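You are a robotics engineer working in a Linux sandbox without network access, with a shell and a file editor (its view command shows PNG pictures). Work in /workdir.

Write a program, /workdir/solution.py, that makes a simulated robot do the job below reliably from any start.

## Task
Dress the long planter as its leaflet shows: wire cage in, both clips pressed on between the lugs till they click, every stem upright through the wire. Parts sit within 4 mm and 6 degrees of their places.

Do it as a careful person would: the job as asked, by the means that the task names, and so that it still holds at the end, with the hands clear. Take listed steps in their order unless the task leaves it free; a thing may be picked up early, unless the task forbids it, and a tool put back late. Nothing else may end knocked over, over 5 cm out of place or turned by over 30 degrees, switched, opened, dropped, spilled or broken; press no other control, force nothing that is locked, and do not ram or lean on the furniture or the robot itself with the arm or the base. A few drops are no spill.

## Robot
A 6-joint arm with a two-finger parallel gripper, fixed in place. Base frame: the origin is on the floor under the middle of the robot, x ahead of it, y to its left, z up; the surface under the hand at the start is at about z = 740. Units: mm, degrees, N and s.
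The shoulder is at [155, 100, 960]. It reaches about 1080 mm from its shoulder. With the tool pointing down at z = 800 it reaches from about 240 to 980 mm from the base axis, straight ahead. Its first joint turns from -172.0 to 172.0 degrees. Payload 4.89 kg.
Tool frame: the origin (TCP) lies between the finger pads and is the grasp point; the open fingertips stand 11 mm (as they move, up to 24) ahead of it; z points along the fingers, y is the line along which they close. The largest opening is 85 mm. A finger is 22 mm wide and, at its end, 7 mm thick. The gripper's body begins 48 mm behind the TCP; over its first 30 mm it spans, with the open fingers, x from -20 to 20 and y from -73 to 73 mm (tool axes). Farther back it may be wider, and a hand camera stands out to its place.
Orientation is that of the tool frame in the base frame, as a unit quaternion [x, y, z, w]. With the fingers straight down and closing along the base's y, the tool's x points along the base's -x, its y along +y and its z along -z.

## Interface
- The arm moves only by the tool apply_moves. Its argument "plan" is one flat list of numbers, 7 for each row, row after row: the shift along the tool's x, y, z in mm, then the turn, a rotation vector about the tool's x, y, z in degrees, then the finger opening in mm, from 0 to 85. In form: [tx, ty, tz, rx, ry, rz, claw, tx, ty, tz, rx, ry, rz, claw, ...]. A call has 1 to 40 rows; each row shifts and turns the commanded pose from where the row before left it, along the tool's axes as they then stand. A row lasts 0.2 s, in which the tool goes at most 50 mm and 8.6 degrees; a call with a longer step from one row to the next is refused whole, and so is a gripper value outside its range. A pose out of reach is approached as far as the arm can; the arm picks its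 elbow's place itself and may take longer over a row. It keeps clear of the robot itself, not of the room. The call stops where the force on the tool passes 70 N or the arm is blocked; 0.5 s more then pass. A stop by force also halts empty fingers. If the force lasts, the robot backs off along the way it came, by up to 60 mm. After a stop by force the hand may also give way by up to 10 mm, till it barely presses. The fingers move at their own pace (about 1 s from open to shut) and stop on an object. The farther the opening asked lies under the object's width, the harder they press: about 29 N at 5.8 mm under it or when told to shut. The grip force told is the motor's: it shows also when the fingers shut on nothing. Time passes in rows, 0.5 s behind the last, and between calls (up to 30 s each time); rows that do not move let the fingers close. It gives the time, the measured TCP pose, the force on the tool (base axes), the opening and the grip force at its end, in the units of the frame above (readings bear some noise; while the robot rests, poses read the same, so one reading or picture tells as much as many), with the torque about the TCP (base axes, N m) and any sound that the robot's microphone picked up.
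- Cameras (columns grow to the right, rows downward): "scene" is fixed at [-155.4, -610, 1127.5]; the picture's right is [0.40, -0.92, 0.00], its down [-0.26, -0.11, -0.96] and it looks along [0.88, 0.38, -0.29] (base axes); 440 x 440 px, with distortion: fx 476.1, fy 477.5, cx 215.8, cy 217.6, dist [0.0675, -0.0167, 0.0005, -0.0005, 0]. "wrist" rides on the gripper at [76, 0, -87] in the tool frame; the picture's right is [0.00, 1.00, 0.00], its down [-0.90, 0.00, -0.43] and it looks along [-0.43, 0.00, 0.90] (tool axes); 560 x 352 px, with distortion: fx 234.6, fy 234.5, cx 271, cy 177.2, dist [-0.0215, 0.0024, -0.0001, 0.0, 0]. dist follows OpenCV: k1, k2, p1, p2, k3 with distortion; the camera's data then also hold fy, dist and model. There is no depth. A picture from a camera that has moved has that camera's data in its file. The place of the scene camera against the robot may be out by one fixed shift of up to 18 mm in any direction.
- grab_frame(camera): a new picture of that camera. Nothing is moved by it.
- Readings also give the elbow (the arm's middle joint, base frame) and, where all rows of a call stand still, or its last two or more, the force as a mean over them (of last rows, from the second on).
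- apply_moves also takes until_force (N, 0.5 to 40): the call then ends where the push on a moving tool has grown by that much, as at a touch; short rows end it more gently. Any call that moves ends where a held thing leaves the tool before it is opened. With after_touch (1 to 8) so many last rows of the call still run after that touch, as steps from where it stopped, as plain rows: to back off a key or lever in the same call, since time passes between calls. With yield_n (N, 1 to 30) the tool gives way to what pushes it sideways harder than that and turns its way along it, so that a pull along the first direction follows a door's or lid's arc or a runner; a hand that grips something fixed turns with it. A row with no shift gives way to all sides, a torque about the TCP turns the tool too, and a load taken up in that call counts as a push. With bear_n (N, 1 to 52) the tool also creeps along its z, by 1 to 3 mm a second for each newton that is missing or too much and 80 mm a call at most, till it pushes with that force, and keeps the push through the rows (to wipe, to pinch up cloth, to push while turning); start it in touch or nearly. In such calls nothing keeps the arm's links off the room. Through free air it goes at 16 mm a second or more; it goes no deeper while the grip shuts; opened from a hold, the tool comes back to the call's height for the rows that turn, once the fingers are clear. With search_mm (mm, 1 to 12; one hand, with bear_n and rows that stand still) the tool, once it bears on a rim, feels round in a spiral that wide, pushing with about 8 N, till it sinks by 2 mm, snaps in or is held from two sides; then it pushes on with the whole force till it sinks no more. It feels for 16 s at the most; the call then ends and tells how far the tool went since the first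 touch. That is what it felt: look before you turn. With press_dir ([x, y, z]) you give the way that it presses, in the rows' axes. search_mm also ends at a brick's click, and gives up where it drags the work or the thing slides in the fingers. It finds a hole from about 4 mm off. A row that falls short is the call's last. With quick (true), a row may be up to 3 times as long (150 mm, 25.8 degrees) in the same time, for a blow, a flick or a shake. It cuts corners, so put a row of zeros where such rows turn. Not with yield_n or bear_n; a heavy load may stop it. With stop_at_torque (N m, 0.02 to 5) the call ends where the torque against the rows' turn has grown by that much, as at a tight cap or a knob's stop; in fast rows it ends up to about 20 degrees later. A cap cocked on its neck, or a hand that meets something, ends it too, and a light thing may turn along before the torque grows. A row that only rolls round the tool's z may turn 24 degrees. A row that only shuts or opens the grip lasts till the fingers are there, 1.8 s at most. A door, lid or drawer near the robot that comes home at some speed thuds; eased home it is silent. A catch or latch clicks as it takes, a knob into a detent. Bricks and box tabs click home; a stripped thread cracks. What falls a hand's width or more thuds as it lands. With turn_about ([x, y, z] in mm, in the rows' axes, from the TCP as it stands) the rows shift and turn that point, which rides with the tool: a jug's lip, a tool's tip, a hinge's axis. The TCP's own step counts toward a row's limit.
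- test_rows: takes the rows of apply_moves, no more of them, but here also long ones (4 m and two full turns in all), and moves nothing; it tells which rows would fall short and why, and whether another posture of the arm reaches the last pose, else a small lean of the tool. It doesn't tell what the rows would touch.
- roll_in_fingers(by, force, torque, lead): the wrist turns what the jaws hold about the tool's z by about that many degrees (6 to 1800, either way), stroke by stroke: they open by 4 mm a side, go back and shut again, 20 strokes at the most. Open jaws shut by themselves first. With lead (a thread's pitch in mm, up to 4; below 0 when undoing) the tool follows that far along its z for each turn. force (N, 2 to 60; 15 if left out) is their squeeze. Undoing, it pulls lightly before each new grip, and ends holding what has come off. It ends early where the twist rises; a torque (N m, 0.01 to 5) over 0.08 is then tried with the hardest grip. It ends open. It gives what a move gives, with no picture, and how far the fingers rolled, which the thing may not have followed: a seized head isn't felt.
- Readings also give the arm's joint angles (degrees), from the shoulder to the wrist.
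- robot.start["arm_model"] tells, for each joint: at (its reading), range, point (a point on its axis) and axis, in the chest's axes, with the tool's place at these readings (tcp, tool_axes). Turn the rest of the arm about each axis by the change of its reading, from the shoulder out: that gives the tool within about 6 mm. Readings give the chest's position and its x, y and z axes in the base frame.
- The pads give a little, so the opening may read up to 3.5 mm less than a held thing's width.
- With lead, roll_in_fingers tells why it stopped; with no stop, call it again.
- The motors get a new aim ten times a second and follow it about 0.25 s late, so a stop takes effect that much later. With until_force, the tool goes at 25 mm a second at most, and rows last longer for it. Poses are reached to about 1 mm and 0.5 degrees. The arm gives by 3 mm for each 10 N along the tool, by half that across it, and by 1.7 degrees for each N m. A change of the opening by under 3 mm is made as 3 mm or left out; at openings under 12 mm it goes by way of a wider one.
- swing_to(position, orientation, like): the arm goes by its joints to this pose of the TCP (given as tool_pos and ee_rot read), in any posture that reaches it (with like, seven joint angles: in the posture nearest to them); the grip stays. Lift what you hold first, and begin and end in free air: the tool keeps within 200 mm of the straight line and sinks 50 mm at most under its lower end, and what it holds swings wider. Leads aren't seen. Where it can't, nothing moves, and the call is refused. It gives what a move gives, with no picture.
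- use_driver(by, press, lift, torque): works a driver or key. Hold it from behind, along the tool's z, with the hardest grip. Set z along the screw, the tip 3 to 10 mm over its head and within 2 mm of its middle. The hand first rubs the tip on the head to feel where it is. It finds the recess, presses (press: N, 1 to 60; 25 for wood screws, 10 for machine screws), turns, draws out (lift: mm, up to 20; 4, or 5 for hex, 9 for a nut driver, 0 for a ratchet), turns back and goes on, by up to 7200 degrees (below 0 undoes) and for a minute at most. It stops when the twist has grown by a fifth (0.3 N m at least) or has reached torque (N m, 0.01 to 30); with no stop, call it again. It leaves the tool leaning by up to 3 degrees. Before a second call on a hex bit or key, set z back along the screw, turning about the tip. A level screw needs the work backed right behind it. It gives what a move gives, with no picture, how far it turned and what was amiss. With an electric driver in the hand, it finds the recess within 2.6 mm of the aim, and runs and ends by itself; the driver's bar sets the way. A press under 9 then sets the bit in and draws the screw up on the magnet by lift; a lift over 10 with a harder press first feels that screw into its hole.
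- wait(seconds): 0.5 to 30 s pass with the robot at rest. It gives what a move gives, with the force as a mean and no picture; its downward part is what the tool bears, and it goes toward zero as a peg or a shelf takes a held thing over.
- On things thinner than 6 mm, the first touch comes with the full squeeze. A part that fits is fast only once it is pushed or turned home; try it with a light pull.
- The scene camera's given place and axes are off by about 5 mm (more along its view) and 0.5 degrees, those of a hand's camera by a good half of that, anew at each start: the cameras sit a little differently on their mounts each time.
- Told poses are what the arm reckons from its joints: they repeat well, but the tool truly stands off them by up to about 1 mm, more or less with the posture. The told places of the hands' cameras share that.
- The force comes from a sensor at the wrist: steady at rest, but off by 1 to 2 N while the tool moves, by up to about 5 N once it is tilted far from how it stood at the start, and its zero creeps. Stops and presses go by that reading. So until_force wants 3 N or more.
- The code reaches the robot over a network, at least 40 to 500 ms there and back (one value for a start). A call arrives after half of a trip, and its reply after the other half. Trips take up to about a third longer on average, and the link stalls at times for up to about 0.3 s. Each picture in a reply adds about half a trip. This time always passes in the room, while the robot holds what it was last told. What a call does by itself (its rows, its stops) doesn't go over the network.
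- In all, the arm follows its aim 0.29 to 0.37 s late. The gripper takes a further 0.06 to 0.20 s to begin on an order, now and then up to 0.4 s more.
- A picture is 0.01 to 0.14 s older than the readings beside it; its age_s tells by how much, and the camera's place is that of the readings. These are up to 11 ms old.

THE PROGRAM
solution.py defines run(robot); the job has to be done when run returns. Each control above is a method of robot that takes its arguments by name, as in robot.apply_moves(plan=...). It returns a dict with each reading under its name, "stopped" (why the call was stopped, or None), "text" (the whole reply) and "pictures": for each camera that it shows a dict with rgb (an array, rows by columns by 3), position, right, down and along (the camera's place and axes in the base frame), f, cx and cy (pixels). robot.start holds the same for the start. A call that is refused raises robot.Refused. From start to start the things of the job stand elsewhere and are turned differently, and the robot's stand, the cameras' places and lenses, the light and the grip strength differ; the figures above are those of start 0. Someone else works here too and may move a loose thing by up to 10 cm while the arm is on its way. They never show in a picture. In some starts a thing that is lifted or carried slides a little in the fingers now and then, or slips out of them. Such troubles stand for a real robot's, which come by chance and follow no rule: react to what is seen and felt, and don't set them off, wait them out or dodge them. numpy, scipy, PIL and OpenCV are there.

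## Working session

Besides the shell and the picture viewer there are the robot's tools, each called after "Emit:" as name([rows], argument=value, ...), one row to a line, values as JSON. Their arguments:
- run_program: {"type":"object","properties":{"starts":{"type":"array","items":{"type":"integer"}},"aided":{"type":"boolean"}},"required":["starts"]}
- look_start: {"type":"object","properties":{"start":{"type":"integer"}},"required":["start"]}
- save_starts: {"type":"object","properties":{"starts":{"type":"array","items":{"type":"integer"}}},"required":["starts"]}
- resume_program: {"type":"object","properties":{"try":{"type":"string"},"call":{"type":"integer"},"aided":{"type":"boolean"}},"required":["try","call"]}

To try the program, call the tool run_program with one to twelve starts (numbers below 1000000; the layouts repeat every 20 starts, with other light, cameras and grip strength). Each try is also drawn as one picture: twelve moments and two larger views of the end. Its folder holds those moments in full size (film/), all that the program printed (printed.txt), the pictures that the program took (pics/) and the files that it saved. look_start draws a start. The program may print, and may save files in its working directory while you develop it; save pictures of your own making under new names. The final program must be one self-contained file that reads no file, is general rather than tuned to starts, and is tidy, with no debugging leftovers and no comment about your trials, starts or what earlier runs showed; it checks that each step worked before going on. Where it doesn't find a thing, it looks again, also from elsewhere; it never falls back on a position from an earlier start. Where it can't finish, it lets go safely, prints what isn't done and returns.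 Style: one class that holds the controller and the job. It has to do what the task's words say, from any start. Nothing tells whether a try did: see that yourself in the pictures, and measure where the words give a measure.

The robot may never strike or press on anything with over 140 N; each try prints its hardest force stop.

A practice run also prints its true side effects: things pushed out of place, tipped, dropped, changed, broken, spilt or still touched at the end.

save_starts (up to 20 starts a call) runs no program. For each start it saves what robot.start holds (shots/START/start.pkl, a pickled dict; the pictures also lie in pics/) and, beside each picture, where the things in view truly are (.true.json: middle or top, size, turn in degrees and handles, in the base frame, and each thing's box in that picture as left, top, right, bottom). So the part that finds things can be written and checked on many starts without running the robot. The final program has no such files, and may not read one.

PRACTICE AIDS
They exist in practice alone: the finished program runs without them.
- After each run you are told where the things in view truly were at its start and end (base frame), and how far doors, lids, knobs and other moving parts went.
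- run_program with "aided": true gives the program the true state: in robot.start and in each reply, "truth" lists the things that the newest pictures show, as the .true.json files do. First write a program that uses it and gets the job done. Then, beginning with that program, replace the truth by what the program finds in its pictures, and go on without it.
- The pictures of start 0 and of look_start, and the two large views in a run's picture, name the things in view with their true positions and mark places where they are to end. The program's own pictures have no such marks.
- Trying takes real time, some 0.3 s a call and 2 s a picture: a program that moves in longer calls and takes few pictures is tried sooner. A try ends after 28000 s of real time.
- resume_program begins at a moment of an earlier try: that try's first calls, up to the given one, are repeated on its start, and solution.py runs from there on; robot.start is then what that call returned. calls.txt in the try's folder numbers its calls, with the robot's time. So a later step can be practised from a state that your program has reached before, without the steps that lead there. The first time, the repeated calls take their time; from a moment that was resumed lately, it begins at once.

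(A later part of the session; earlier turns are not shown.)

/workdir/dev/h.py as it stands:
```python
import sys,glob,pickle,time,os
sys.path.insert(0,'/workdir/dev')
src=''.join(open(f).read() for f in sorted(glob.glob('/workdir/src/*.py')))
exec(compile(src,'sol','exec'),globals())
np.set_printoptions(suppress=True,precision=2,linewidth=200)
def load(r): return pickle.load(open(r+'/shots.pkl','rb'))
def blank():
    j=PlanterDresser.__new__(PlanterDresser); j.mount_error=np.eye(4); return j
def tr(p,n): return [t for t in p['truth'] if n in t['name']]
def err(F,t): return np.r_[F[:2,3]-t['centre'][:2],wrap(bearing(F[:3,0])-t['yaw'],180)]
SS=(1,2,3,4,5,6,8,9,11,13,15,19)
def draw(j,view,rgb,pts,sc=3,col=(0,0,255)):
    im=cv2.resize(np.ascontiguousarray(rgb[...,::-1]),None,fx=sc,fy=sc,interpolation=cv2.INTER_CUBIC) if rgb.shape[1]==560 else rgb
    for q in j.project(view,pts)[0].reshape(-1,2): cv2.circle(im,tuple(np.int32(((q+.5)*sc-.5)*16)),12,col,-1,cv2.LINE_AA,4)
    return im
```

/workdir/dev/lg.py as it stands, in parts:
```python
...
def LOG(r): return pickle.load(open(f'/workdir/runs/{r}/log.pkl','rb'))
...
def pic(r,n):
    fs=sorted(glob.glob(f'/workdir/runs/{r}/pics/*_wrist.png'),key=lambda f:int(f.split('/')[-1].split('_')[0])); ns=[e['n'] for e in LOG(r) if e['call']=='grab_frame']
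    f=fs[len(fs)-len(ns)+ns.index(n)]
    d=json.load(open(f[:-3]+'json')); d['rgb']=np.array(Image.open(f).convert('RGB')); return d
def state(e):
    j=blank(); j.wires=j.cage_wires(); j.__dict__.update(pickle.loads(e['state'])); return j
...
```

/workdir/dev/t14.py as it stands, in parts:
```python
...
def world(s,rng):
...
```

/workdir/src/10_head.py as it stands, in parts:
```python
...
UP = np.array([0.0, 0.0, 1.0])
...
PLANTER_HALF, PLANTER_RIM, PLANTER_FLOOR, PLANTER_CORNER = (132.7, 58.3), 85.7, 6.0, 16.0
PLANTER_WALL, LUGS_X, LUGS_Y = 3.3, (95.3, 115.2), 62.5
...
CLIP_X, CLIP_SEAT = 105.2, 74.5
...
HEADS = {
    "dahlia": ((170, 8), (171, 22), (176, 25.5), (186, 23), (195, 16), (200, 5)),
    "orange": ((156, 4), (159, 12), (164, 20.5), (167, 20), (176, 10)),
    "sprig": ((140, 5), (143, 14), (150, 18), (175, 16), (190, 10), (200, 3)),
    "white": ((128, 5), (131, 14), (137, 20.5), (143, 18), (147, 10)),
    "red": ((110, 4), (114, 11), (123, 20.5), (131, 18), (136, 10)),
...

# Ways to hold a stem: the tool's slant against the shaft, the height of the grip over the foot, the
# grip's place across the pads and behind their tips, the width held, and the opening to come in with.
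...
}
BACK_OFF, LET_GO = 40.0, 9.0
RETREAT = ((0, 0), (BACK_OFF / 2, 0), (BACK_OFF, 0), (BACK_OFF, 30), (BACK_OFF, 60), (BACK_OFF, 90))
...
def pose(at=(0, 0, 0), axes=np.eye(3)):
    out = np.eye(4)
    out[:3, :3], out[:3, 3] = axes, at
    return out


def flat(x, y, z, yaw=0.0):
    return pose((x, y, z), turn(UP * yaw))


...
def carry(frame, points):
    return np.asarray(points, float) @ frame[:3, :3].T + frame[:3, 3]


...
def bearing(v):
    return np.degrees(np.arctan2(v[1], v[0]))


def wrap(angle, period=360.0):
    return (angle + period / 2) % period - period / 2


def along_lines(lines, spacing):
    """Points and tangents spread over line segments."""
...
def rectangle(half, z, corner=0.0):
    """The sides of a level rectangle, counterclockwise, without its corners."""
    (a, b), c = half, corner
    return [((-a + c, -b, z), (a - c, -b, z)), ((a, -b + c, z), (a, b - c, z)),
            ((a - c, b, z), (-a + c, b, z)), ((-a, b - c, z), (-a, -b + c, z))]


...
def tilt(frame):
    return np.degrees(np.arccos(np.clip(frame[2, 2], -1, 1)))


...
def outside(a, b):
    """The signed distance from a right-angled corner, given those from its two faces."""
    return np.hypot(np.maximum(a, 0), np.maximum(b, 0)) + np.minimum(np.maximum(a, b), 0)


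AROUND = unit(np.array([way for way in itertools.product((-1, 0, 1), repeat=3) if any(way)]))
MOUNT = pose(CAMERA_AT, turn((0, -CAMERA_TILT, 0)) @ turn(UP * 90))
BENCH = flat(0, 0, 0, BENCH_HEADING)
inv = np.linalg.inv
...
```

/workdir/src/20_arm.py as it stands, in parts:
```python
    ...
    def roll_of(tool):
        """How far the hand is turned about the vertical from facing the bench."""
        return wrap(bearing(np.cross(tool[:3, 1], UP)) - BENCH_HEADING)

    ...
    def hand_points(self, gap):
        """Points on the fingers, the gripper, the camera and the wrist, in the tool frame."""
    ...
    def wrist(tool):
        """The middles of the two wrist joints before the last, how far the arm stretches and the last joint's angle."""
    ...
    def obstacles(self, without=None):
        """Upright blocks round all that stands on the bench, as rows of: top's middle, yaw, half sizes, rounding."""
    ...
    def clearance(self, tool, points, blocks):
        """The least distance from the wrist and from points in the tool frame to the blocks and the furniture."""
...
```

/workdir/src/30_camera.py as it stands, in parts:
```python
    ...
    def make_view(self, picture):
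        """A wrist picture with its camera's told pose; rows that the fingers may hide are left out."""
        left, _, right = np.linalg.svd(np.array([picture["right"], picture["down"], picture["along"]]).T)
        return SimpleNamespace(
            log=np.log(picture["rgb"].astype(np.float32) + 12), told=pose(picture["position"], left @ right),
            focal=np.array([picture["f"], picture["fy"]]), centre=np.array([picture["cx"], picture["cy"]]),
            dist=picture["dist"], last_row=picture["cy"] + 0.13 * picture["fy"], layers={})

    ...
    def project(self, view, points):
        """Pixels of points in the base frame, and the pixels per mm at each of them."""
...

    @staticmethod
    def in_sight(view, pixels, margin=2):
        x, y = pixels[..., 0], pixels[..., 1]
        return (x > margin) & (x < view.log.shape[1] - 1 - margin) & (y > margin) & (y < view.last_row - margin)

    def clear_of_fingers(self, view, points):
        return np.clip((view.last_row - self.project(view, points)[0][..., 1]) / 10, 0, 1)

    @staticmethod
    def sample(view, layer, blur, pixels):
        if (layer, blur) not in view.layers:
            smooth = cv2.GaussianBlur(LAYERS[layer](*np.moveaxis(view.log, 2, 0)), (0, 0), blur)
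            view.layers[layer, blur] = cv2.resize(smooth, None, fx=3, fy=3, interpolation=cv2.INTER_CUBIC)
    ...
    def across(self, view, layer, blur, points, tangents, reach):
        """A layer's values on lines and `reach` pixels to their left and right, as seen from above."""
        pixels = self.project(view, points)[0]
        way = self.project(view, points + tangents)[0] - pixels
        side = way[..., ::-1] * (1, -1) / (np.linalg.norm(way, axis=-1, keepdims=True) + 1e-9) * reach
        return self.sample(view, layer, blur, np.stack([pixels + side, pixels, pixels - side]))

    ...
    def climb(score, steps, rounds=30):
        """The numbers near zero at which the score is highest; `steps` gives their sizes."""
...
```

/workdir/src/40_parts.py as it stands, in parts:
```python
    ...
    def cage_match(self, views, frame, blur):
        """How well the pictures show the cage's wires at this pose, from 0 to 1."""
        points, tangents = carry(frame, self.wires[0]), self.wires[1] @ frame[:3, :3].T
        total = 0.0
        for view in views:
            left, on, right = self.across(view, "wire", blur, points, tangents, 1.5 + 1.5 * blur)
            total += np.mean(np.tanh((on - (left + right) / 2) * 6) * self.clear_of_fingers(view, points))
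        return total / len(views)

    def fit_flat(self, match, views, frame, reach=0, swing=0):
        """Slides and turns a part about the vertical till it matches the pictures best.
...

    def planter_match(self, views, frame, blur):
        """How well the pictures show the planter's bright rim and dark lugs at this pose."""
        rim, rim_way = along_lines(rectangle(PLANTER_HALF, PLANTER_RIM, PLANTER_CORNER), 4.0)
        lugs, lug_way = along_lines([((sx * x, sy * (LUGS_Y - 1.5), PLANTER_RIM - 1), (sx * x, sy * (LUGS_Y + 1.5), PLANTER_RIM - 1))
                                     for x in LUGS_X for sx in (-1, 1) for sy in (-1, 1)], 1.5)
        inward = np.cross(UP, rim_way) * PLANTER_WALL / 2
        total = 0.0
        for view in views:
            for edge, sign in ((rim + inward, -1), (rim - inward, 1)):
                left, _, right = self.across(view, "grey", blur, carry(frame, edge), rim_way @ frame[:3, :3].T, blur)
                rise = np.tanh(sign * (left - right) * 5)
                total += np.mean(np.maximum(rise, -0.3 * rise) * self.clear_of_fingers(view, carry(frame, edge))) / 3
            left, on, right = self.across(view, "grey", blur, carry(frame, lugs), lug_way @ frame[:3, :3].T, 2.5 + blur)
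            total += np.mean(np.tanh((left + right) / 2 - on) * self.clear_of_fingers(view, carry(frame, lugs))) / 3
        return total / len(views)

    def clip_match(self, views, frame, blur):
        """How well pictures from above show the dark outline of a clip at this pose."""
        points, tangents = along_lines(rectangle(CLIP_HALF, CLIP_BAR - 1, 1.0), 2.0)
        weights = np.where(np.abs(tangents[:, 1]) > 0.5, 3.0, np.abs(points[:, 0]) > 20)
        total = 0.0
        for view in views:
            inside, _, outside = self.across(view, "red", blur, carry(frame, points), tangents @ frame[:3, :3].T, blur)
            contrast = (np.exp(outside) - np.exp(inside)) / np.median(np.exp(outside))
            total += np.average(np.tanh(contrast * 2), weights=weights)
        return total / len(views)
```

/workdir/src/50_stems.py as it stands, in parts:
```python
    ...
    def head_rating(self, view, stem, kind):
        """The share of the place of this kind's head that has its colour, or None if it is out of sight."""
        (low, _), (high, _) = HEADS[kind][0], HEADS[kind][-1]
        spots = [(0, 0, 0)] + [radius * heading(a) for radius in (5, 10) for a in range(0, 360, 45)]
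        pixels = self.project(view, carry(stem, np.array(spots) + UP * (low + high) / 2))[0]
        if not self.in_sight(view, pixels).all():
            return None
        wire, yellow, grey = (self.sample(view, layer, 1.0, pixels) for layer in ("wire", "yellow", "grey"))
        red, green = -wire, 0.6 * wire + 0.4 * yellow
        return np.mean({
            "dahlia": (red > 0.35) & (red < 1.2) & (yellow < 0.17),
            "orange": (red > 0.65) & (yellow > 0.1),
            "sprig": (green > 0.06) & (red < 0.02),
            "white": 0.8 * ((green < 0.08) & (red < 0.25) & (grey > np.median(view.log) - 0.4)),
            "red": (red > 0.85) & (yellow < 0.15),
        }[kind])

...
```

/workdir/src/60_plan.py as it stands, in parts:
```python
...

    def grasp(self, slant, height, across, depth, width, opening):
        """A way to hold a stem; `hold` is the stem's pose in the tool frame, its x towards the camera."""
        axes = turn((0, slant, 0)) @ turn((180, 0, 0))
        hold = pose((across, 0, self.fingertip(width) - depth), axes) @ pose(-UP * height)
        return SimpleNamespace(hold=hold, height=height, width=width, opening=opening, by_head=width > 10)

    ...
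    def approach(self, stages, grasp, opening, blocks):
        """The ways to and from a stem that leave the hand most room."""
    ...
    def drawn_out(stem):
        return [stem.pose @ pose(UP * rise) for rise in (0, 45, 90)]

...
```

```bash
cd /workdir; cat dev/t11.py; cat dev/t14.py | head -40; cat > dev/t17.py <<'E'
exec(open('/workdir/dev/h.py').read())
j=blank()
def own(kind,slant,h,gap=5):
    g=j.grasp(slant,h,-6,5,5,20); P=carry(inv(g.hold),j.hand_points(gap)); R=np.array(HEADS[kind],float)
    zz=np.linspace(R[0,0],R[-1,0],60); rr=np.interp(zz,*R.T); r=np.hypot(P[:,0],P[:,1])
    d=np.hypot(np.maximum(r[:,None]-rr,0),P[:,2:]-zz); return d.min()
for k,s,h in (('red',55,98),('red',48,95),('white',45,106),('white',55,113)): print(k,s,h,own(k,s,h),own(k,s,h,14),own(k,s,h,20))
for k in HEADS:
    print(k,[(s,max([h for h in range(50,170) if all(own(k,s,hh)>2.5 for hh in range(max(50,h-3),h+1)) and h<HEADS[k][0][0]],default=0)) for s in (25,30,35,40,45,55,65)])
E
python3 dev/t17.py
```

```text
exec(open('/workdir/dev/t14.py').read())
rng=np.random.default_rng(0)
for s in map(int,sys.argv[1].split(',')):
    j,T=world(s,rng); t0=time.time(); py=bearing(j.planter[:3,0])
    o=''
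    for i,(k,cell) in enumerate([(k,c) for k,cs in LEAFLET for c in j.cells_in_turn(cs)]):
        st,g,rooms=j.choose(k,cell)
        a=j.approach(j.drawn_out(st),g,g.opening,j.obstacles(st)).side
        j.waiting=[w for w in j.waiting if w is not st]
        b=j.approach(j.let_in(cell),g,g.width+LET_GO,j.obstacles()).side; st.pose=j.in_cell(cell,90 if cell[1]>0 else -90,1.2,3.1); j.planted[i]=st
        if min(rooms)<6.5: o+=' %d%s%s%.0f:%.0f/%.0f(%d,%d)'%(i,k[0],'H' if g.by_head else 'S',180-tilt(g.hold),*rooms,wrap(a+45),wrap(b-py))
    print(s,'%.0fs'%(time.time()-t0),'u%d y%d'%(carry(inv(BENCH),j.planter[:3,3])[0],wrap(py+135)),o,flush=True)
exec(open('/workdir/dev/h.py').read())
import json
def things(s):
    T={}
    for f in glob.glob(f'/workdir/shots/{s}/pics/*.true.json'):
        d=json.load(open(f)); d=d if isinstance(d,list) else d.get('things',d)
        for t in d: T[t['name'],tuple(t['centre'])]=t
    return list(T.values())
def world(s,rng):
    T=things(s); j=blank(); j.planted={}
    p=[t for t in T if 'planter' in t['name']][0]; j.planter=flat(*p['centre'][:2],740,p['yaw']); j.cage=j.planter@pose(UP*6)
    j.waiting=[]
    for t in T:
        for k in HEADS:
            if k in t['name']:
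                ax=unit(UP+.052*heading(rng.uniform(0,360))); j.waiting.append(SimpleNamespace(kind=k,pose=standing(np.array([*t['centre'][:2],745])-ax*[1,1,0]*HEADS[k][-1][0]/2,ax,0)))
    j.stands=[]
    for sg in (1,-1):
        feet=np.float32([w.pose[:2,3] for w in j.waiting if sg*(carry(inv(BENCH),w.pose[:3,3])[1]-220)>0])
        c,sz,a=cv2.minAreaRect(feet); j.stands.append((*c,786,np.radians(a),sz[0]/2+19,sz[1]/2+19,0))
    return j,T
if __name__=='__main__' and sys.argv[0].endswith('t14.py'):
  rng=np.random.default_rng(0)
  for s in range(20):
    j,T=world(s,rng); B=j.obstacles()
    for t in T:
        if 'clip' in t['name']:
            F=flat(*t['centre'][:2],740,t['yaw']+90); o=''
            for face in (0,180):
                for p in (0,-15,-30,-40,-50,-60):
                    tool=F@pointing_down(UP*25,face,p)@pose(-UP*15)
                    o+='%4.0f%s'%(j.clearance(tool,j.hand_points(24),B),' ' if j.in_reach(tool) else 'x')
                o+=' r%4.0f|'%j.roll_of(tool)
            print('%2d'%s,np.round(carry(inv(BENCH),F[:3,3])[:2]),o)
red 55 98 2.0317831658738874 3.194533032130969 4.3301909743937435
red 48 95 0.12555376312931799 0.14802510025674565 1.5512619080470258
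white 45 106 0.08891024424252691 0.11321581412605042 0.14062188693674216
white 55 113 2.203998734682178 2.81848896340539 3.7064253229983155
dahlia [(25, 0), (30, 100), (35, 111), (40, 120), (45, 125), (55, 136), (65, 144)]
orange [(25, 88), (30, 100), (35, 106), (40, 115), (45, 123), (55, 129), (65, 145)]
sprig [(25, 0), (30, 0), (35, 94), (40, 102), (45, 106), (55, 125), (65, 128)]
white [(25, 59), (30, 72), (35, 79), (40, 87), (45, 94), (55, 102), (65, 116)]
red [(25, 0), (30, 58), (35, 65), (40, 73), (45, 79), (55, 88), (65, 100)]
```

```bash
cd /workdir; python3 - <<'E'
import re
p='src/10_head.py'; s=open(p).read()
a=s.index('# Ways to hold a stem'); b=s.index('BACK_OFF, LET_GO')
s=s[:a]+'''# Ways to hold a stem by its shaft: the tool's slant against the shaft, and the grip's height over the foot.
GRASPS = {
    "dahlia": ((45, 124), (55, 135), (35, 110), (65, 144)),
    "orange": ((45, 122), (55, 129), (35, 106), (65, 142)),
    "sprig": ((55, 122), (45, 108), (65, 128), (35, 94)),
    "white": ((45, 106), (55, 113), (65, 116)),
    "red": ((55, 98), (48, 95)),
}
'''+s[b:]
open(p,'w').write(s)
p='src/60_plan.py'; s=open(p).read()
s=s.replace("def grasp(self, slant, height, across, depth, width, opening):","def grasp(self, slant, height, across=-6, depth=5, width=5, opening=20):")
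open(p,'w').write(s)
E
sed -i 's/if min(rooms)<6.5/if min(rooms)<5/' dev/t11.py
(python3 dev/t11.py 0,1,2,3,4,5,6,7,8,9 > /tmp/a.txt &  OMP_NUM_THREADS=1 python3 dev/t11.py 10,11,12,13,14,15,16,17,18,19 > /tmp/b.txt; wait); cat /tmp/a.txt /tmp/b.txt
```

```text
0 17s u693 y-14  4sS55:-3/6(177,-65) 6wS45:20/4(35,-115) 8wS45:18/5(73,-49) 9rS48:32/-1(179,177) 10rS55:85/4(179,13)
1 19s u685 y8  4sS55:-1/6(169,-99) 8wS45:4/5(39,-131) 9rS55:31/4(179,11) 10rS55:47/4(179,173)
2 19s u680 y0  2oS45:7/5(177,-137) 4sS55:-1/6(-165,-111) 9rS55:26/4(179,9) 10rS55:29/4(179,171)
3 19s u692 y12  4sS35:-3/-6(5,-97) 6wS45:18/5(77,-49) 7wS45:4/12(53,149) 8wS45:13/5(21,-131) 9rS55:30/4(179,7) 10rS55:76/4(179,169)
4 20s u685 y-15  4sS45:-6/-1(127,-86) 6wS65:18/5(93,-114) 8wS45:20/5(41,-50) 9rS48:22/2(21,174) 10rS55:30/4(179,6)
5 20s u651 y-2  4sS65:1/9(173,-81) 8wS45:21/5(57,-49) 9rS55:29/4(179,173) 10rS55:30/4(179,11)
6 19s u683 y7  4sS55:2/6(171,-98) 6wS45:18/5(75,-50) 8wS45:19/5(49,-130) 9rS55:31/4(179,6) 10rS55:54/4(179,174)
7 19s u680 y0  8wS45:22/5(59,-131) 9rS55:27/4(179,9) 10rS55:45/4(179,171)
8 18s u671 y10  4sS55:-8/6(173,-111) 8wS45:20/5(37,-131) 9rS55:33/4(179,9) 10rS55:73/4(179,171)
9 17s u702 y-11  4sS45:-6/-1(133,-86) 6wS45:22/5(35,-130) 8wS45:15/5(77,-50) 9rS48:20/-0(85,176) 10rS55:77/4(179,6)
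10 17s u682 y-2  4sS55:3/6(-173,-83) 6wS45:20/5(27,-131) 9rS55:32/4(179,175) 10rS55:62/4(179,11)
11 18s u671 y0  2oS45:10/5(-171,-135) 4sS55:-1/6(179,-111) 8wS45:11/5(19,-131) 9rS55:31/4(179,9) 10rS55:28/4(179,171)
12 18s u680 y-8  4sS45:-6/-1(155,-87) 9rS55:21/4(-9,175) 10rS55:86/4(179,7)
13 21s u660 y1  4sS55:-2/6(179,-96) 6wS45:22/5(19,-50) 8wS45:21/5(-45,-130) 9rS55:30/4(179,6) 10rS55:43/4(179,174)
14 19s u684 y-7  4sS55:1/6(177,-82) 8wS45:19/5(45,-50) 9rS55:30/3(179,176) 10rS55:45/4(179,6)
15 19s u654 y5  4sS65:-3/9(-179,-106) 6wS45:20/5(81,-50) 8wS45:21/5(41,-130) 9rS55:28/4(179,6) 10rS55:39/4(179,174)
16 18s u668 y5  4sS55:-5/6(175,-116) 6wS45:20/5(-53,-50) 8wS45:20/5(75,-130) 9rS55:31/4(179,6) 10rS55:58/4(179,174)
17 18s u688 y1  4sS55:-3/6(-175,-100) 6wS45:18/5(33,-50) 9rS55:27/4(179,6) 10rS55:63/4(179,174)
18 18s u656 y-5  4sS55:-0/7(-161,-44) 6wS45:18/5(75,-130) 8wS45:20/5(67,-50) 9rS55:21/4(91,174) 10rS55:73/4(179,14)
19 17s u653 y4  4sS45:-0/-1(7,-93) 6wS45:21/5(55,-49) 8wS45:18/5(-43,-131) 9rS55:21/4(83,15) 10rS55:39/4(179,167)
```

```bash
cd /workdir; cat > dev/t18.py <<'E'
exec(open('/workdir/dev/t14.py').read())
def why(j,tool,gap,without=None):
    B=j.obstacles(without); P=j.hand_points(round(gap)); out=[]
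    W=np.vstack([carry(tool,P)]+[q+60*AROUND for q in j.wrist(tool)[0]]); L=carry(inv(tool),W)
    for i,(x,y,z,yaw,a,b,r) in enumerate(B):
        n=W-(x,y,z); al=np.abs(n[:,0]*np.cos(yaw)+n[:,1]*np.sin(yaw))-a; ac=np.abs(n[:,1]*np.cos(yaw)-n[:,0]*np.sin(yaw))-b
        d=outside(outside(al,ac)-r,n[:,2]); k=d.argmin(); out.append((d[k],np.round(carry(inv(BENCH),(x,y,z))),r,np.round(L[k])))
    o=min(out,key=lambda o:o[0]); return 'furn %.0f blk %.0f %s r%.0f hand %s'%(j.clearance(tool,P,[]),*o)
rng=np.random.default_rng(0)
for s in map(int,sys.argv[1].split(',')):
    j,T=world(s,rng); print(s,[(t['name'].split()[1],t['size']) for t in T if 'sprig' in t['name']])
    print([(w.kind[0],*np.int32(carry(inv(BENCH),w.pose[:3,3])[:2]).tolist()) for w in j.waiting])
    j.waiting=[w for w in j.waiting if w.kind not in('dahlia','orange')]
    st=max([w for w in j.waiting if w.kind=='sprig'],key=lambda w:carry(inv(BENCH),w.pose[:3,3])[1])
    for sl,h in eval(sys.argv[2]):
        g=j.grasp(sl,h); w=j.approach(j.drawn_out(st),g,20,j.obstacles(st))
        if w.room>-90: print(' ',sl,h,'%.0f'%w.room,wrap(w.side+45),why(j,w.leaving[0],20,st),'|',why(j,w.leaving[2],20,st))
E
python3 dev/t18.py 8,4,16 "((25,70),(35,94),(45,108),(55,122),(65,128),(75,132),(85,132),(-45,108),(-55,118))"
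```

```text
8 [('green', [33.0, 32.0, 199.0]), ('green', [33.0, 32.0, 199.0])]
[('d', 553, 494), ('o', 621, 479), ('o', 644, -58), ('s', 682, 469), ('s', 710, -56), ('w', 693, 412), ('w', 737, 5), ('w', 636, 423), ('w', 680, 7), ('r', 578, 425), ('r', 617, 8), ('r', 521, 430), ('r', 559, 10)]
  25 70 17 131.0 furn 63 blk 17 [611. 455. 786.] r0 hand [11. 17. 23.] | furn 99 blk 35 [641. 417. 882.] r20 hand [-14. -42. -26.]
  35 94 21 135.0 furn 85 blk 21 [641. 417. 882.] r20 hand [-14. -42. -26.] | furn 118 blk 41 [641. 417. 882.] r20 hand [-11. -17.  23.]
  45 108 21 145.0 furn 97 blk 21 [641. 417. 882.] r20 hand [-14. -42. -26.] | furn 126 blk 39 [641. 417. 882.] r20 hand [-11. -17.  23.]
  55 122 21 153.0 furn 103 blk 21 [641. 417. 882.] r20 hand [  5. -42. -26.] | furn 126 blk 38 [641. 417. 882.] r20 hand [ -4. -17.  23.]
  65 128 25 139.0 furn 83 blk 25 [526. 436. 876.] r18 hand [  29. -110.  -96.] | furn 100 blk 48 [641. 417. 882.] r20 hand [-11. -17.  23.]
  75 132 31 133.0 furn 63 blk 25 [526. 436. 881.] r10 hand [  -6. -132.  -68.] | furn 73 blk 52 [641. 417. 882.] r20 hand [-11. -17.  23.]
  85 132 32 131.0 furn 43 blk 32 [700. 414. 882.] r20 hand [-11. -17.  23.] | furn 46 blk 54 [641. 417. 882.] r20 hand [ -4. -17.  23.]
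  -45 108 25 -87.0 furn 104 blk 26 [700. 414. 882.] r20 hand [ 11. -10.  23.] | furn 130 blk 53 [641. 417. 882.] r20 hand [11. 17. 23.]
  -55 118 28 -79.0 furn 114 blk 30 [700. 414. 882.] r20 hand [ 11. -10.  23.] | furn 138 blk 58 [641. 417. 882.] r20 hand [11. 17. 23.]
4 [('green', [33.0, 32.0, 199.0]), ('green', [33.0, 32.0, 199.0])]
[('d', 581, 477), ('o', 644, 478), ('o', 647, -59), ('s', 709, 467), ('s', 716, -54), ('w', 731, 404), ('w', 739, 1), ('w', 667, 410), ('w', 678, 0), ('r', 610, 422), ('r', 619, 11), ('r', 553, 429), ('r', 565, 10)]
  25 70 17 121.0 furn 64 blk 18 [647. 446. 786.] r0 hand [11. 14. 23.] | furn 101 blk 36 [672. 416. 882.] r20 hand [-11. -17.  23.]
  35 94 20 127.0 furn 86 blk 20 [672. 416. 882.] r20 hand [-14. -42. -26.] | furn 119 blk 37 [672. 416. 882.] r20 hand [-11. -17.  23.]
  45 108 20 137.0 furn 98 blk 20 [672. 417. 888.] r18 hand [-14. -42. -26.] | furn 127 blk 36 [672. 416. 882.] r20 hand [-11. -17.  23.]
  55 122 22 145.0 furn 108 blk 22 [672. 417. 888.] r18 hand [ -5. -42. -26.] | furn 133 blk 36 [672. 416. 882.] r20 hand [-11. -17.  23.]
  65 128 22 141.0 furn 89 blk 22 [553. 423. 876.] r18 hand [  35. -117.  -98.] | furn 108 blk 39 [672. 416. 882.] r20 hand [ -4. -17.  23.]
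  75 132 26 133.0 furn 69 blk 23 [553. 423. 881.] r10 hand [  -2. -137.  -69.] | furn 81 blk 45 [672. 416. 882.] r20 hand [ -4. -17.  23.]
  85 132 28 129.0 furn 48 blk 28 [725. 408. 882.] r20 hand [-11. -17.  23.] | furn 53 blk 48 [672. 416. 882.] r20 hand [-11. -17.  23.]
  -45 108 24 -81.0 furn 86 blk 24 [672. 416. 882.] r20 hand [11. 17. 23.] | furn 109 blk 46 [672. 416. 882.] r20 hand [11. 17. 23.]
  -55 118 25 -77.0 furn 92 blk 26 [672. 416. 882.] r20 hand [11. 17. 23.] | furn 117 blk 51 [672. 416. 882.] r20 hand [11. 17. 23.]
16 [('green', [33.0, 32.0, 199.0]), ('green', [33.0, 32.0, 199.0])]
[('d', 602, 492), ('o', 666, 492), ('o', 703, -38), ('s', 737, 498), ('s', 770, -36), ('w', 760, 434), ('w', 790, 15), ('w', 696, 438), ('w', 734, 21), ('r', 643, 434), ('r', 677, 19), ('r', 579, 436), ('r', 613, 14)]
  25 70 18 133.0 furn 64 blk 18 [670. 467. 786.] r0 hand [ 11. -17.  23.] | furn 100 blk 34 [701. 433. 882.] r20 hand [-14. -42. -26.]
  35 94 21 137.0 furn 86 blk 21 [701. 433. 882.] r20 hand [-14. -42. -26.] | furn 107 blk 39 [701. 433. 882.] r20 hand [-11. -17.  23.]
  45 108 20 145.0 furn 92 blk 20 [701. 433. 882.] r20 hand [-14. -42. -26.] | furn 115 blk 38 [701. 433. 882.] r20 hand [-11. -17.  23.]
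  55 122 21 153.0 furn 93 blk 21 [701. 433. 888.] r18 hand [-14. -42. -26.] | furn 122 blk 36 [701. 433. 882.] r20 hand [-11. -17.  23.]
  65 128 26 141.0 furn 89 blk 25 [586. 437. 881.] r10 hand [  -2. -124.  -69.] | furn 107 blk 45 [701. 433. 882.] r20 hand [-11. -17.  23.]
  75 132 23 133.0 furn 70 blk 23 [586. 437. 881.] r10 hand [  -7. -139.  -70.] | furn 82 blk 52 [701. 433. 882.] r20 hand [-11. -17.  23.]
  85 132 30 129.0 furn 49 blk 30 [753. 434. 882.] r20 hand [-11. -17.  23.] | furn 54 blk 55 [701. 433. 882.] r20 hand [-11. -17.  23.]
  -45 108 25 -77.0 furn 80 blk 26 [753. 434. 882.] r20 hand [ 11. -10.  23.] | furn 96 blk 48 [701. 433. 882.] r20 hand [11. 17. 23.]
  -55 118 26 -71.0 furn 86 blk 27 [753. 434. 882.] r20 hand [11. 10. 23.] | furn 102 blk 53 [701. 433. 882.] r20 hand [11. 17. 23.]
```

```bash
cd /workdir; sed -i 's/st=max(/st=min(/' dev/t18.py; python3 dev/t18.py 8,4,16,9 "((15,70),(25,70),(35,94),(45,108),(55,122),(65,128),(75,132),(85,132),(-35,94),(-45,108),(-55,118))" | cut -c1-150
```

```text
8 [('green', [33.0, 32.0, 199.0]), ('green', [33.0, 32.0, 199.0])]
[('d', 553, 494), ('o', 621, 479), ('o', 644, -58), ('s', 682, 469), ('s', 710, -56), ('w', 693, 412), ('w', 737, 5), ('w', 636, 423), ('w', 680, 7), 
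  15 70 -4 85.0 furn 17 blk -4 [737.  -1. 882.] r20 hand [ 20.  13. -54.] | furn 44 blk -4 [737.  -1. 888.] r18 hand [ 20.  17. -17.]
  25 70 -6 153.0 furn -4 blk -6 [737.  -1. 882.] r20 hand [-14.  49. -38.] | furn 9 blk -6 [677.   1. 882.] r20 hand [ 20.  24. -17.]
  35 94 -7 141.0 furn 16 blk -6 [677.   1. 882.] r20 hand [ 20.  23. -42.] | furn 31 blk -3 [677.   1. 892.] r10 hand [ 20.  24. -17.]
  45 108 -7 155.0 furn 6 blk -6 [677.   1. 888.] r18 hand [ 14.  33. -38.] | furn 22 blk -0 [677.   1. 888.] r18 hand [11. 21. -2.]
  55 122 -5 127.0 furn 25 blk -5 [677.   1. 888.] r18 hand [ 20.   6. -42.] | furn 51 blk 0 [677.   1. 892.] r10 hand [ 20.  10. -17.]
  65 128 -11 137.0 furn 24 blk -10 [677.   1. 888.] r18 hand [ 20.  15. -42.] | furn 48 blk -4 [677.   1. 888.] r18 hand [11. 15.  4.]
  75 132 -14 133.0 furn 25 blk -12 [677.   1. 888.] r18 hand [ 20.  13. -54.] | furn 53 blk -9 [677.   1. 888.] r18 hand [11. 10. -2.]
  85 132 -12 171.0 furn -10 blk -12 [677.   1. 882.] r20 hand [ 14.  46. -32.] | furn 5 blk -11 [566.  10. 868.] r20 hand [  37.   38. -103.]
  -35 94 -2 -35.0 furn 6 blk -2 [737.  -1. 882.] r20 hand [ -5. -42. -26.] | furn 22 blk 5 [677.   1. 892.] r10 hand [-20. -24. -17.]
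  -45 108 -0 -35.0 furn 13 blk 0 [677.   1. 888.] r18 hand [-20. -23. -42.] | furn 31 blk 8 [677.   1. 888.] r18 hand [-11. -21.  -2.]
  -55 118 -2 -39.0 furn 19 blk 1 [677.   1. 888.] r18 hand [-20. -23. -42.] | furn 39 blk 6 [677.   1. 888.] r18 hand [-11. -21.   4.]
4 [('green', [33.0, 32.0, 199.0]), ('green', [33.0, 32.0, 199.0])]
[('d', 581, 477), ('o', 644, 478), ('o', 647, -59), ('s', 709, 467), ('s', 716, -54), ('w', 731, 404), ('w', 739, 1), ('w', 667, 410), ('w', 678, 0), 
  15 70 -1 79.0 furn 14 blk -1 [733.  -0. 882.] r20 hand [ 20.   4. -54.] | furn 40 blk 0 [733.  -0. 888.] r18 hand [ 20.  10. -17.]
  25 70 -7 151.0 furn -4 blk -7 [733.  -0. 882.] r20 hand [-14.  49. -38.] | furn 7 blk -4 [679.   8. 888.] r18 hand [ 13.  35. -20.]
  35 94 -4 145.0 furn 8 blk -4 [679.   8. 882.] r20 hand [ 20.  23. -42.] | furn 22 blk -0 [679.   8. 888.] r18 hand [ 20.  24. -17.]
  45 108 -5 131.0 furn 24 blk -5 [679.   8. 888.] r18 hand [ 20.  23. -42.] | furn 44 blk -2 [679.   8. 892.] r10 hand [ 20.  17. -17.]
  55 122 -4 145.0 furn 21 blk -4 [679.   8. 888.] r18 hand [ 20.  23. -42.] | furn 38 blk -1 [559.  10. 868.] r20 hand [ 96. -14. -84.]
  65 128 -6 167.0 furn -6 blk -4 [679.   8. 882.] r20 hand [ 14.  42. -26.] | furn 7 blk -1 [559.  10. 868.] r20 hand [ 76.  14. -84.]
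  75 132 -10 165.0 furn -4 blk -10 [621.   5. 876.] r18 hand [ 32.  40. -78.] | furn 12 blk -9 [559.  10. 868.] r20 hand [ 96.  14. -84.]
  85 132 -13 173.0 furn -12 blk -10 [621.   5. 876.] r18 hand [ 14.  47. -75.] | furn -9 blk -10 [621.   5. 876.] r18 hand [ 14.  49. -38.]
  -35 94 1 -33.0 furn 2 blk 1 [733.  -0. 882.] r20 hand [ -5. -42. -26.] | furn 18 blk 7 [679.   8. 888.] r18 hand [-20. -24. -17.]
  -45 108 2 -35.0 furn 10 blk 2 [679.   8. 888.] r18 hand [-20. -23. -42.] | furn 27 blk 7 [679.   8. 892.] r10 hand [-20. -24. -17.]
  -55 118 -1 -45.0 furn 18 blk -0 [621.   4. 881.] r10 hand [-54.  20. -80.] | furn 40 blk 5 [679.   8. 892.] r10 hand [-20. -17. -17.]
16 [('green', [33.0, 32.0, 199.0]), ('green', [33.0, 32.0, 199.0])]
[('d', 602, 492), ('o', 666, 492), ('o', 703, -38), ('s', 737, 498), ('s', 770, -36), ('w', 760, 434), ('w', 790, 15), ('w', 696, 438), ('w', 734, 21)
  15 70 1 91.0 furn 21 blk 2 [731.  16. 882.] r20 hand [ 14. -40. -50.] | furn 41 blk 2 [790.  23. 882.] r20 hand [ 20.  17. -17.]
  25 70 -6 157.0 furn 7 blk -5 [731.  16. 882.] r20 hand [ 14.  40. -50.] | furn 15 blk -6 [730.  15. 888.] r18 hand [ 13.  35. -20.]
  35 94 -5 137.0 furn 35 blk -5 [731.  16. 882.] r20 hand [ 20.  15. -42.] | furn 49 blk -2 [730.  15. 892.] r10 hand [ 20.  17. -17.]
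  45 108 -6 157.0 furn 16 blk -6 [620.  17. 876.] r18 hand [  96.   -7. -100.] | furn 29 blk 0 [730.  15. 888.] r18 hand [11. 21. -2.]
  55 122 -5 175.0 furn -3 blk -5 [730.  15. 888.] r18 hand [ 14.  42. -26.] | furn 7 blk 15 [731.  16. 882.] r20 hand [11. 20. 10.]
  65 128 -6 177.0 furn -6 blk -5 [731.  16. 882.] r20 hand [ 14.  42. -26.] | furn -2 blk 17 [731.  16. 882.] r20 hand [11. 20. 10.]
  75 132 -7 177.0 furn -5 blk -7 [731.  16. 882.] r20 hand [ 14.  46. -32.] | furn -3 blk 5 [620.  17. 876.] r18 hand [ 32.  40. -78.]
  85 132 -8 179.0 furn -8 blk -7 [672.  15. 876.] r18 hand [ 14.  47. -75.] | furn -8 blk -6 [672.  15. 881.] r10 hand [ 14.  53. -44.]
  -35 94 2 -31.0 furn 15 blk 2 [731.  16. 882.] r20 hand [-20. -23. -42.] | furn 30 blk 6 [730.  15. 892.] r10 hand [-20. -24. -17.]
  -45 108 1 -39.0 furn 31 blk 1 [730.  15. 888.] r18 hand [-20. -15. -42.] | furn 48 blk 8 [730.  15. 892.] r10 hand [-20. -17. -17.]
  -55 118 -1 -39.0 furn 34 blk 1 [730.  15. 888.] r18 hand [-20.  -6. -42.] | furn 54 blk 7 [730.  15. 892.] r10 hand [-20. -10. -17.]
9 [('green', [33.0, 32.0, 199.0]), ('green', [33.0, 32.0, 199.0])]
[('d', 547, 480), ('o', 607, 490), ('o', 647, -53), ('s', 674, 496), ('s', 715, -54), ('w', 701, 434), ('w', 726, 7), ('w', 642, 426), ('w', 673, 12),
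  15 70 -3 87.0 furn 25 blk -2 [734.   8. 882.] r20 hand [ 20.  23. -54.] | furn 50 blk -2 [673.   5. 882.] r20 hand [ 20. -24. -17.]
  25 70 -10 137.0 furn 19 blk -10 [734.   8. 882.] r20 hand [ -5.  53. -44.] | furn 31 blk -10 [673.   5. 882.] r20 hand [ 20.  17. -17.]
  35 94 -9 59.0 furn 32 blk -8 [734.   8. 882.] r20 hand [ 20. -15. -42.] | furn 52 blk -5 [734.   8. 892.] r10 hand [ 20. -10. -17.]
  45 108 -10 173.0 furn -8 blk -10 [673.   5. 882.] r20 hand [ 14.  46. -32.] | furn 4 blk 12 [673.   5. 882.] r20 hand [ 4. 21.  4.]
  55 122 -8 171.0 furn -5 blk -8 [673.   5. 882.] r20 hand [ 14.  42. -26.] | furn 9 blk 8 [555.  13. 868.] r20 hand [ 76.  14. -84.]
  65 128 -8 173.0 furn -7 blk -8 [673.   5. 882.] r20 hand [ 14.  42. -26.] | furn 6 blk 6 [618.   8. 881.] r10 hand [ 14.  42. -26.]
  75 132 -8 173.0 furn -7 blk -8 [673.   5. 882.] r20 hand [ 14.  42. -26.] | furn 9 blk -8 [554.  13. 876.] r18 hand [  37.   38. -103.]
  85 132 -18 137.0 furn -18 blk -17 [673.   5. 882.] r20 hand [ 14.  20. -44.] | furn -16 blk -18 [673.   5. 882.] r20 hand [11. 16. -8.]
  -35 94 -2 -131.0 furn 23 blk -2 [734.   8. 882.] r20 hand [-20.  23. -42.] | furn 40 blk 1 [734.   8. 892.] r10 hand [-20.  24. -17.]
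  -45 108 -3 -123.0 furn 24 blk -2 [734.   8. 888.] r18 hand [-20.  15. -42.] | furn 49 blk 4 [734.   8. 888.] r18 hand [-11.  16.  -2.]
  -55 118 -4 -117.0 furn 27 blk -2 [734.   8. 882.] r20 hand [-20.   8. -30.] | furn 57 blk 2 [734.   8. 888.] r18 hand [-11.  10.   4.]
```

```bash
cd /workdir; cat > dev/t19.py <<'E'
exec(open('/workdir/dev/lg.py').read())
for r in ('015_start3','015_start7','014_start1','014_start2','014_start4'):
    L=LOG(r); P=None
    for e in L:
        if e['call']=='grab_frame' and e['n']<80:
            j=state(e)
            if j.planter is None: continue
            if P is None: P=j.planter; print(r,'cage z',j.cage[2,3].round(2))
            p=pic(r,e['n']); v=j.make_view(p); T=v.told@inv(MOUNT)
            if not ('snap<set_c' in e['where']): continue
            f,s=j.fit_flat(j.planter_match,[v],P)
            st=j.climb(lambda s:100*j.planter_match([v],f@flat(*s),0.7),(1,1,1,.5)); g=f@flat(*st)
            print(e['n'],e['where'][:14],'g%2.0f r%4.0f s%3.0f'%(j.gap,j.roll_of(T),180-tilt(T)),(inv(P)@f)[:2,3],'%.2f %.2f'%(bearing((inv(P)@f)[:3,0]),s),'free z',(inv(P)@g)[:3,3],'%.2f %.2f'%(bearing((inv(P)@g)[:3,0]),j.planter_match([v],g,.7)))
E
python3 dev/t19.py; python3 dev/lg.py d 015_start3 66 75 planter | cut -c1-30,43-;  python3 dev/lg.py s "015_start3:24,28,51,58,68,75" 1 3 2>&1 | tail -1
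```

```text
015_start3 cage z 739.8
24 snap<set_cage g48 r  12 s  0 [-0.12  0.41] -0.07 0.37 free z [-0.9   0.22  1.63] 0.21 0.40
29 snap<set_cage g62 r  13 s  0 [-0.31  0.45] -0.22 0.40 free z [-0.31  0.45  0.  ] -0.22 0.40
51 snap<set_clip g28 r -78 s 20 [-0.23 -0.2 ] 0.03 0.41 free z [ 0.19 -0.23 -0.34] 0.07 0.42
58 snap<set_clip g43 r -77 s 20 [-0.    0.01] -0.02 0.29 free z [ 0.94 -0.02 -1.14] -0.02 0.30
68 snap<set_clip g28 r 103 s 20 [-1.55  0.73] -0.01 0.28 free z [-1.93  0.79 -0.45] -0.02 0.28
75 snap<set_clip g43 r 103 s 20 [ 0.51 -0.87] -0.42 0.24 free z [ 0.35 -0.92 -0.16] -0.49 0.24
015_start7 cage z 739.77
24 snap<set_cage g47 r  -1 s  0 [-0.27  0.18] 0.10 0.36 free z [-0.67  0.13  1.23] 0.29 0.38
29 snap<set_cage g62 r  -1 s  0 [0.15 0.11] -0.20 0.39 free z [ 0.08  0.07 -0.32] -0.27 0.39
51 snap<set_clip g28 r -90 s 20 [0.39 0.19] 0.15 0.36 free z [ 0.49  0.14 -0.03] 0.20 0.36
58 snap<set_clip g43 r -90 s 20 [-0.41 -0.02] 0.56 0.27 free z [-0.43 -0.    0.06] 0.53 0.27
68 snap<set_clip g28 r  90 s 20 [-0.82 -0.31] -0.08 0.29 free z [-1.02 -0.32 -0.3 ] -0.10 0.30
75 snap<set_clip g43 r  89 s 20 [-0.04 -0.5 ] -0.27 0.22 free z [ 1.3  -0.58 -0.48] -0.44 0.24
 66 grip<pick_up<set_clip      uvz  461.2  -11.9  782.8 r  13 s 20 F[0 0 1] g28.1   [693 215 783] y-123 t0
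 67 travel<set_clip            uvz  670.5  311.6  887.3 r 103 s 20 F[-1  0  0] g28.1   [693 215 783] y-123 t0
 68 snap<set_clip              [693 215 783] y-123 t0
 69 set_clip                   uvz  671.3  312.8  873.4 r 103 s 20 F[-1  1  0] g28.1   [693 215 783] y-123 t0
 70 feel<set_clip              uvz  671.3  312.9  869.6 r 103 s 20 F[0 1 0] g28.1 stopped in row 9: the force on the tool changed by as much a  [693 215 783] y-123 t0
 71 press<set_clip             uvz  671.2  311.4  857.7 r 102 s 20 F[-1 -2 -1] g28.1   [693 215 783] y-123 t0
 72 set_clip                   uvz  670.3  311.6  854.6 r 103 s 20 F[-3 -2 -8] g28.1  heard: snap [692 216 784] y-122 t0
 73 grip<let_go<set_clip       uvz  670.0  312.5  854.3 r 103 s 20 F[0 0 0] g42.8   [692 216 783] y-122 t0
 74 let_go<set_clip            uvz  670.4  312.2  939.8 r 103 s 20 F[-1  0  0] g42.8   [692 216 783] y-122 t0
 75 snap<set_clip              [692 216 783] y-122 t0
ValueError: 28 is not in listTraceback (most recent call last):
  File "/workdir/dev/t19.py", line 8, in <module>
    if P is None: P=j.planter; print(r,'cage z',j.cage[2,3].round(2))
                                                ~~~~~~^^^^^
TypeError: 'NoneType' object is not subscriptable
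```

```bash
cd /workdir; python3 - <<'E'
p='src/30_camera.py'; s=open(p).read()
a=s.index('    @staticmethod\n    def in_sight'); b=s.index('    @staticmethod\n    def sample')
s=s[:a]+'''    @staticmethod
    def in_sight(view, pixels):
        """From 0 outside the picture or behind the fingers to 1 well within it."""
        x, y = pixels[..., 0], pixels[..., 1]
        return np.clip(np.min([x, y, view.log.shape[1] - 1 - x, view.last_row - y], 0) / 6, 0, 1)

    def seen_mean(self, view, points, values, weights=1.0):
        """The mean of the values at those points that are in sight. It shrinks if they are few."""
        weights = weights * self.in_sight(view, self.project(view, points)[0])
        return (values * weights).sum(-1) / np.maximum(weights.sum(-1), 0.3 * weights.shape[-1])

'''+s[b:]
open(p,'w').write(s)
p='src/40_parts.py'; s=open(p).read()
s=s.replace("total += np.mean(np.tanh((on - (left + right) / 2) * 6) * self.clear_of_fingers(view, points))","total += self.seen_mean(view, points, np.tanh((on - (left + right) / 2) * 6))")
a=s.index('    def planter_match'); b=s.index('    def clip_match')
s=s[:a]+'''    def planter_match(self, views, frame, blur):
        """How well the pictures show the planter's bright rim and dark lugs at this pose, but for those under a clip."""
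        def bare(points):
            return np.all([np.abs(points[:, 0] - side * CLIP_X) > 16 for side in self.clipped] + [points[:, 2] > 0], 0)

        rim, rim_way = along_lines(rectangle(PLANTER_HALF, PLANTER_RIM, PLANTER_CORNER), 4.0)
        lugs, lug_way = along_lines([((sx * x, sy * (LUGS_Y - 1.5), PLANTER_RIM - 1), (sx * x, sy * (LUGS_Y + 1.5), PLANTER_RIM - 1))
                                     for x in LUGS_X for sx in (-1, 1) for sy in (-1, 1)], 1.5)
        inward = np.cross(UP, rim_way) * PLANTER_WALL / 2
        total = 0.0
        for view in views:
            for edge, sign in ((carry(frame, rim + inward), -1), (carry(frame, rim - inward), 1)):
                left, _, right = self.across(view, "grey", blur, edge, rim_way @ frame[:3, :3].T, blur)
                rise = np.tanh(sign * (left - right) * 5)
                total += self.seen_mean(view, edge, np.maximum(rise, -0.3 * rise), bare(rim))
            left, on, right = self.across(view, "grey", blur, carry(frame, lugs), lug_way @ frame[:3, :3].T, 2.5 + blur)
            total += self.seen_mean(view, carry(frame, lugs), np.tanh((left + right) / 2 - on), bare(lugs))
        return total / len(views) / (3 if len(self.clipped) < 2 else 2)

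'''+s[b:]
open(p,'w').write(s)
p='src/50_stems.py'; s=open(p).read()
s=s.replace("if not self.in_sight(view, pixels).all():","if not self.in_sight(view, pixels).all():")
open(p,'w').write(s)
p='dev/h.py'; s=open(p).read()
s=s.replace("j.mount_error=np.eye(4); return j","j.mount_error=np.eye(4); j.clipped=[]; j.stands=[]; j.waiting=[]; j.planted={}; return j")
open(p,'w').write(s)
E
cat > dev/t16.py <<'E'
exec(open('/workdir/dev/lg.py').read())
for r in ('015_start3','015_start7'):
    L=LOG(r); P=None
    for e in L:
        if e['call']=='grab_frame' and (e['where'] in('snap<set_stem<plant','snap<set_clip','snap<set_cage','snap')):
            j=state(e); p=pic(r,e['n']); v=j.make_view(p); T=v.told@inv(MOUNT); j.clipped=[1,-1] if e['n']>68 else [1] if e['n']>51 else []
            if e['n']<29: P=j.planter; continue
            if e['n']==29: P=j.fit_flat(j.planter_match,[v],P)[0]; j.cage=P@pose(UP*6)
            f,s=j.fit_flat(j.cage_match,[v],j.cage)
            off=[j.fit_flat(j.cage_match,[v],j.cage@flat(*d,0,y))[1] for d,y in(((7,5),0),((15,0),0),((30,26),3),((-40,10),-4))]
            g,t=j.fit_flat(j.planter_match,[v],P)
            poff=[j.fit_flat(j.planter_match,[v],P@flat(*d,0,y))[1] for d,y in(((7,5),0),((15,0),0),((30,26),3),((-40,10),-4))]
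            print(e['n'],'r%4.0f s%3.0f'%(j.roll_of(T),180-tilt(T)),'%.2f'%s,np.array(off),'| planter',(inv(P)@g)[:2,3],'%.2f'%t,np.array(poff))
E
python3 dev/t16.py
```

```text
29 r  13 s  0 0.34 [0.16 0.26 0.14 0.02] | planter [-0.01 -0.01] 0.66 [0.26 0.38 0.22 0.23]
51 r -78 s 20 0.33 [0.02 0.25 0.14 0.25] | planter [ 0.08 -0.69] 0.87 [0.58 0.67 0.28 0.42]
58 r -77 s 20 0.26 [0.02 0.18 0.08 0.2 ] | planter [ 0.02 -0.34] 0.59 [0.44 0.59 0.14 0.12]
68 r 103 s 20 0.53 [0.06 0.42 0.08 0.19] | planter [-1.22  0.25] 0.58 [0.5  0.39 0.15 0.21]
75 r 103 s 20 0.40 [0.06 0.34 0.15 0.07] | planter [ 1.26 -0.39] 0.79 [0.51 0.55 0.28 0.12]
89 r   1 s  2 0.20 [0.17 0.17 0.11 0.01] | planter [ 0.14 -1.4 ] 0.80 [0.33 0.64 0.31 0.57]
112 r -71 s  1 0.20 [0.12 0.19 0.1  0.04] | planter [-1.77 -1.61] 0.83 [0.32 0.82 0.25 0.24]
135 r  99 s  2 0.19 [0.04 0.16 0.07 0.02] | planter [ 1.25 -1.2 ] 0.80 [0.8  0.77 0.27 0.27]
158 r -77 s  2 0.20 [0.03 0.16 0.07 0.17] | planter [-0.99 -1.46] 0.81 [0.81 0.65 0.24 0.65]
181 r -77 s  2 0.12 [0.09 0.09 0.04 0.05] | planter [ 0.86 -0.86] 0.83 [0.83 0.7  0.24 0.56]
204 r   1 s  2 0.20 [0.1  0.16 0.04 0.03] | planter [-0.87 -1.16] 0.73 [0.63 0.63 0.23 0.6 ]
227 r  55 s 51 0.30 [0.3  0.29 0.11 0.22] | planter [ 3.52 -3.27] 0.51 [0.49 0.53 0.34 0.43]
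250 r-109 s 46 0.16 [0.16 0.12 0.1  0.11] | planter [-0.05  0.29] 0.74 [0.73 0.72 0.26 0.38]
273 r -19 s 52 0.24 [0.2  0.2  0.1  0.02] | planter [ 0.7  -3.63] 0.62 [0.55 0.49 0.35 0.48]
297 r 109 s 55 0.22 [0.13 0.22 0.12 0.17] | planter [ 6.72 -0.95] 0.65 [0.65 0.65 0.35 0.43]
320 r -99 s 56 0.06 [0.06 0.04 0.02 0.02] | planter [0.38 0.11] 0.75 [0.76 0.7  0.23 0.39]
343 r  14 s 63 0.28 [0.05 0.23 0.1  0.02] | planter [ 0.05 -2.98] 0.49 [0.45 0.44 0.27 0.32]
367 r  13 s 63 0.23 [0.04 0.19 0.1  0.02] | planter [ 2.01 -3.92] 0.55 [0.55 0.46 0.32 0.42]
378 r-150 s 20 0.14 [0.14 0.1  0.04 0.1 ] | planter [ 0.94 -0.04] 0.63 [0.59 0.56 0.32 0.49]
29 r  -1 s  0 0.28 [0.   0.2  0.1  0.11] | planter [ 0.01 -0.  ] 0.66 [0.31 0.41 0.23 0.2 ]
51 r -90 s 20 0.30 [0.07 0.23 0.13 0.24] | planter [-0.27  0.16] 0.77 [0.53 0.49 0.19 0.4 ]
58 r -90 s 20 0.22 [0.06 0.17 0.07 0.17] | planter [-0.46  0.25] 0.54 [0.44 0.38 0.13 0.23]
68 r  90 s 20 0.50 [0.04 0.39 0.2  0.18] | planter [-0.52 -0.34] 0.60 [0.24 0.46 0.12 0.24]
75 r  89 s 20 0.38 [0.04 0.31 0.05 0.04] | planter [ 2.83 -0.19] 0.79 [0.79 0.54 0.28 0.13]
89 r  -1 s  2 0.17 [0.02 0.15 0.08 0.01] | planter [ 0.24 -0.42] 0.78 [0.64 0.64 0.35 0.53]
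112 r  81 s  2 0.20 [0.03 0.17 0.08 0.1 ] | planter [ 0.4  -0.24] 0.75 [0.82 0.68 0.24 0.28]
135 r -83 s  2 0.16 [0.04 0.14 0.07 0.05] | planter [-0.75 -0.01] 0.82 [0.82 0.82 0.24 0.25]
158 r  89 s  2 0.12 [0.06 0.12 0.06 0.04] | planter [ 0.59 -0.1 ] 0.69 [0.71 0.71 0.21 0.26]
181 r  89 s  2 0.19 [0.14 0.14 0.06 0.17] | planter [-0.26  0.03] 0.79 [0.75 0.64 0.2  0.6 ]
204 r  -1 s  2 0.11 [0.03 0.09 0.05 0.04] | planter [-0.16 -0.41] 0.77 [0.69 0.64 0.27 0.2 ]
227 r -39 s 61 0.19 [0.15 0.15 0.08 0.04] | planter [ 1.02 -0.29] 0.51 [0.56 0.49 0.33 0.57]
```

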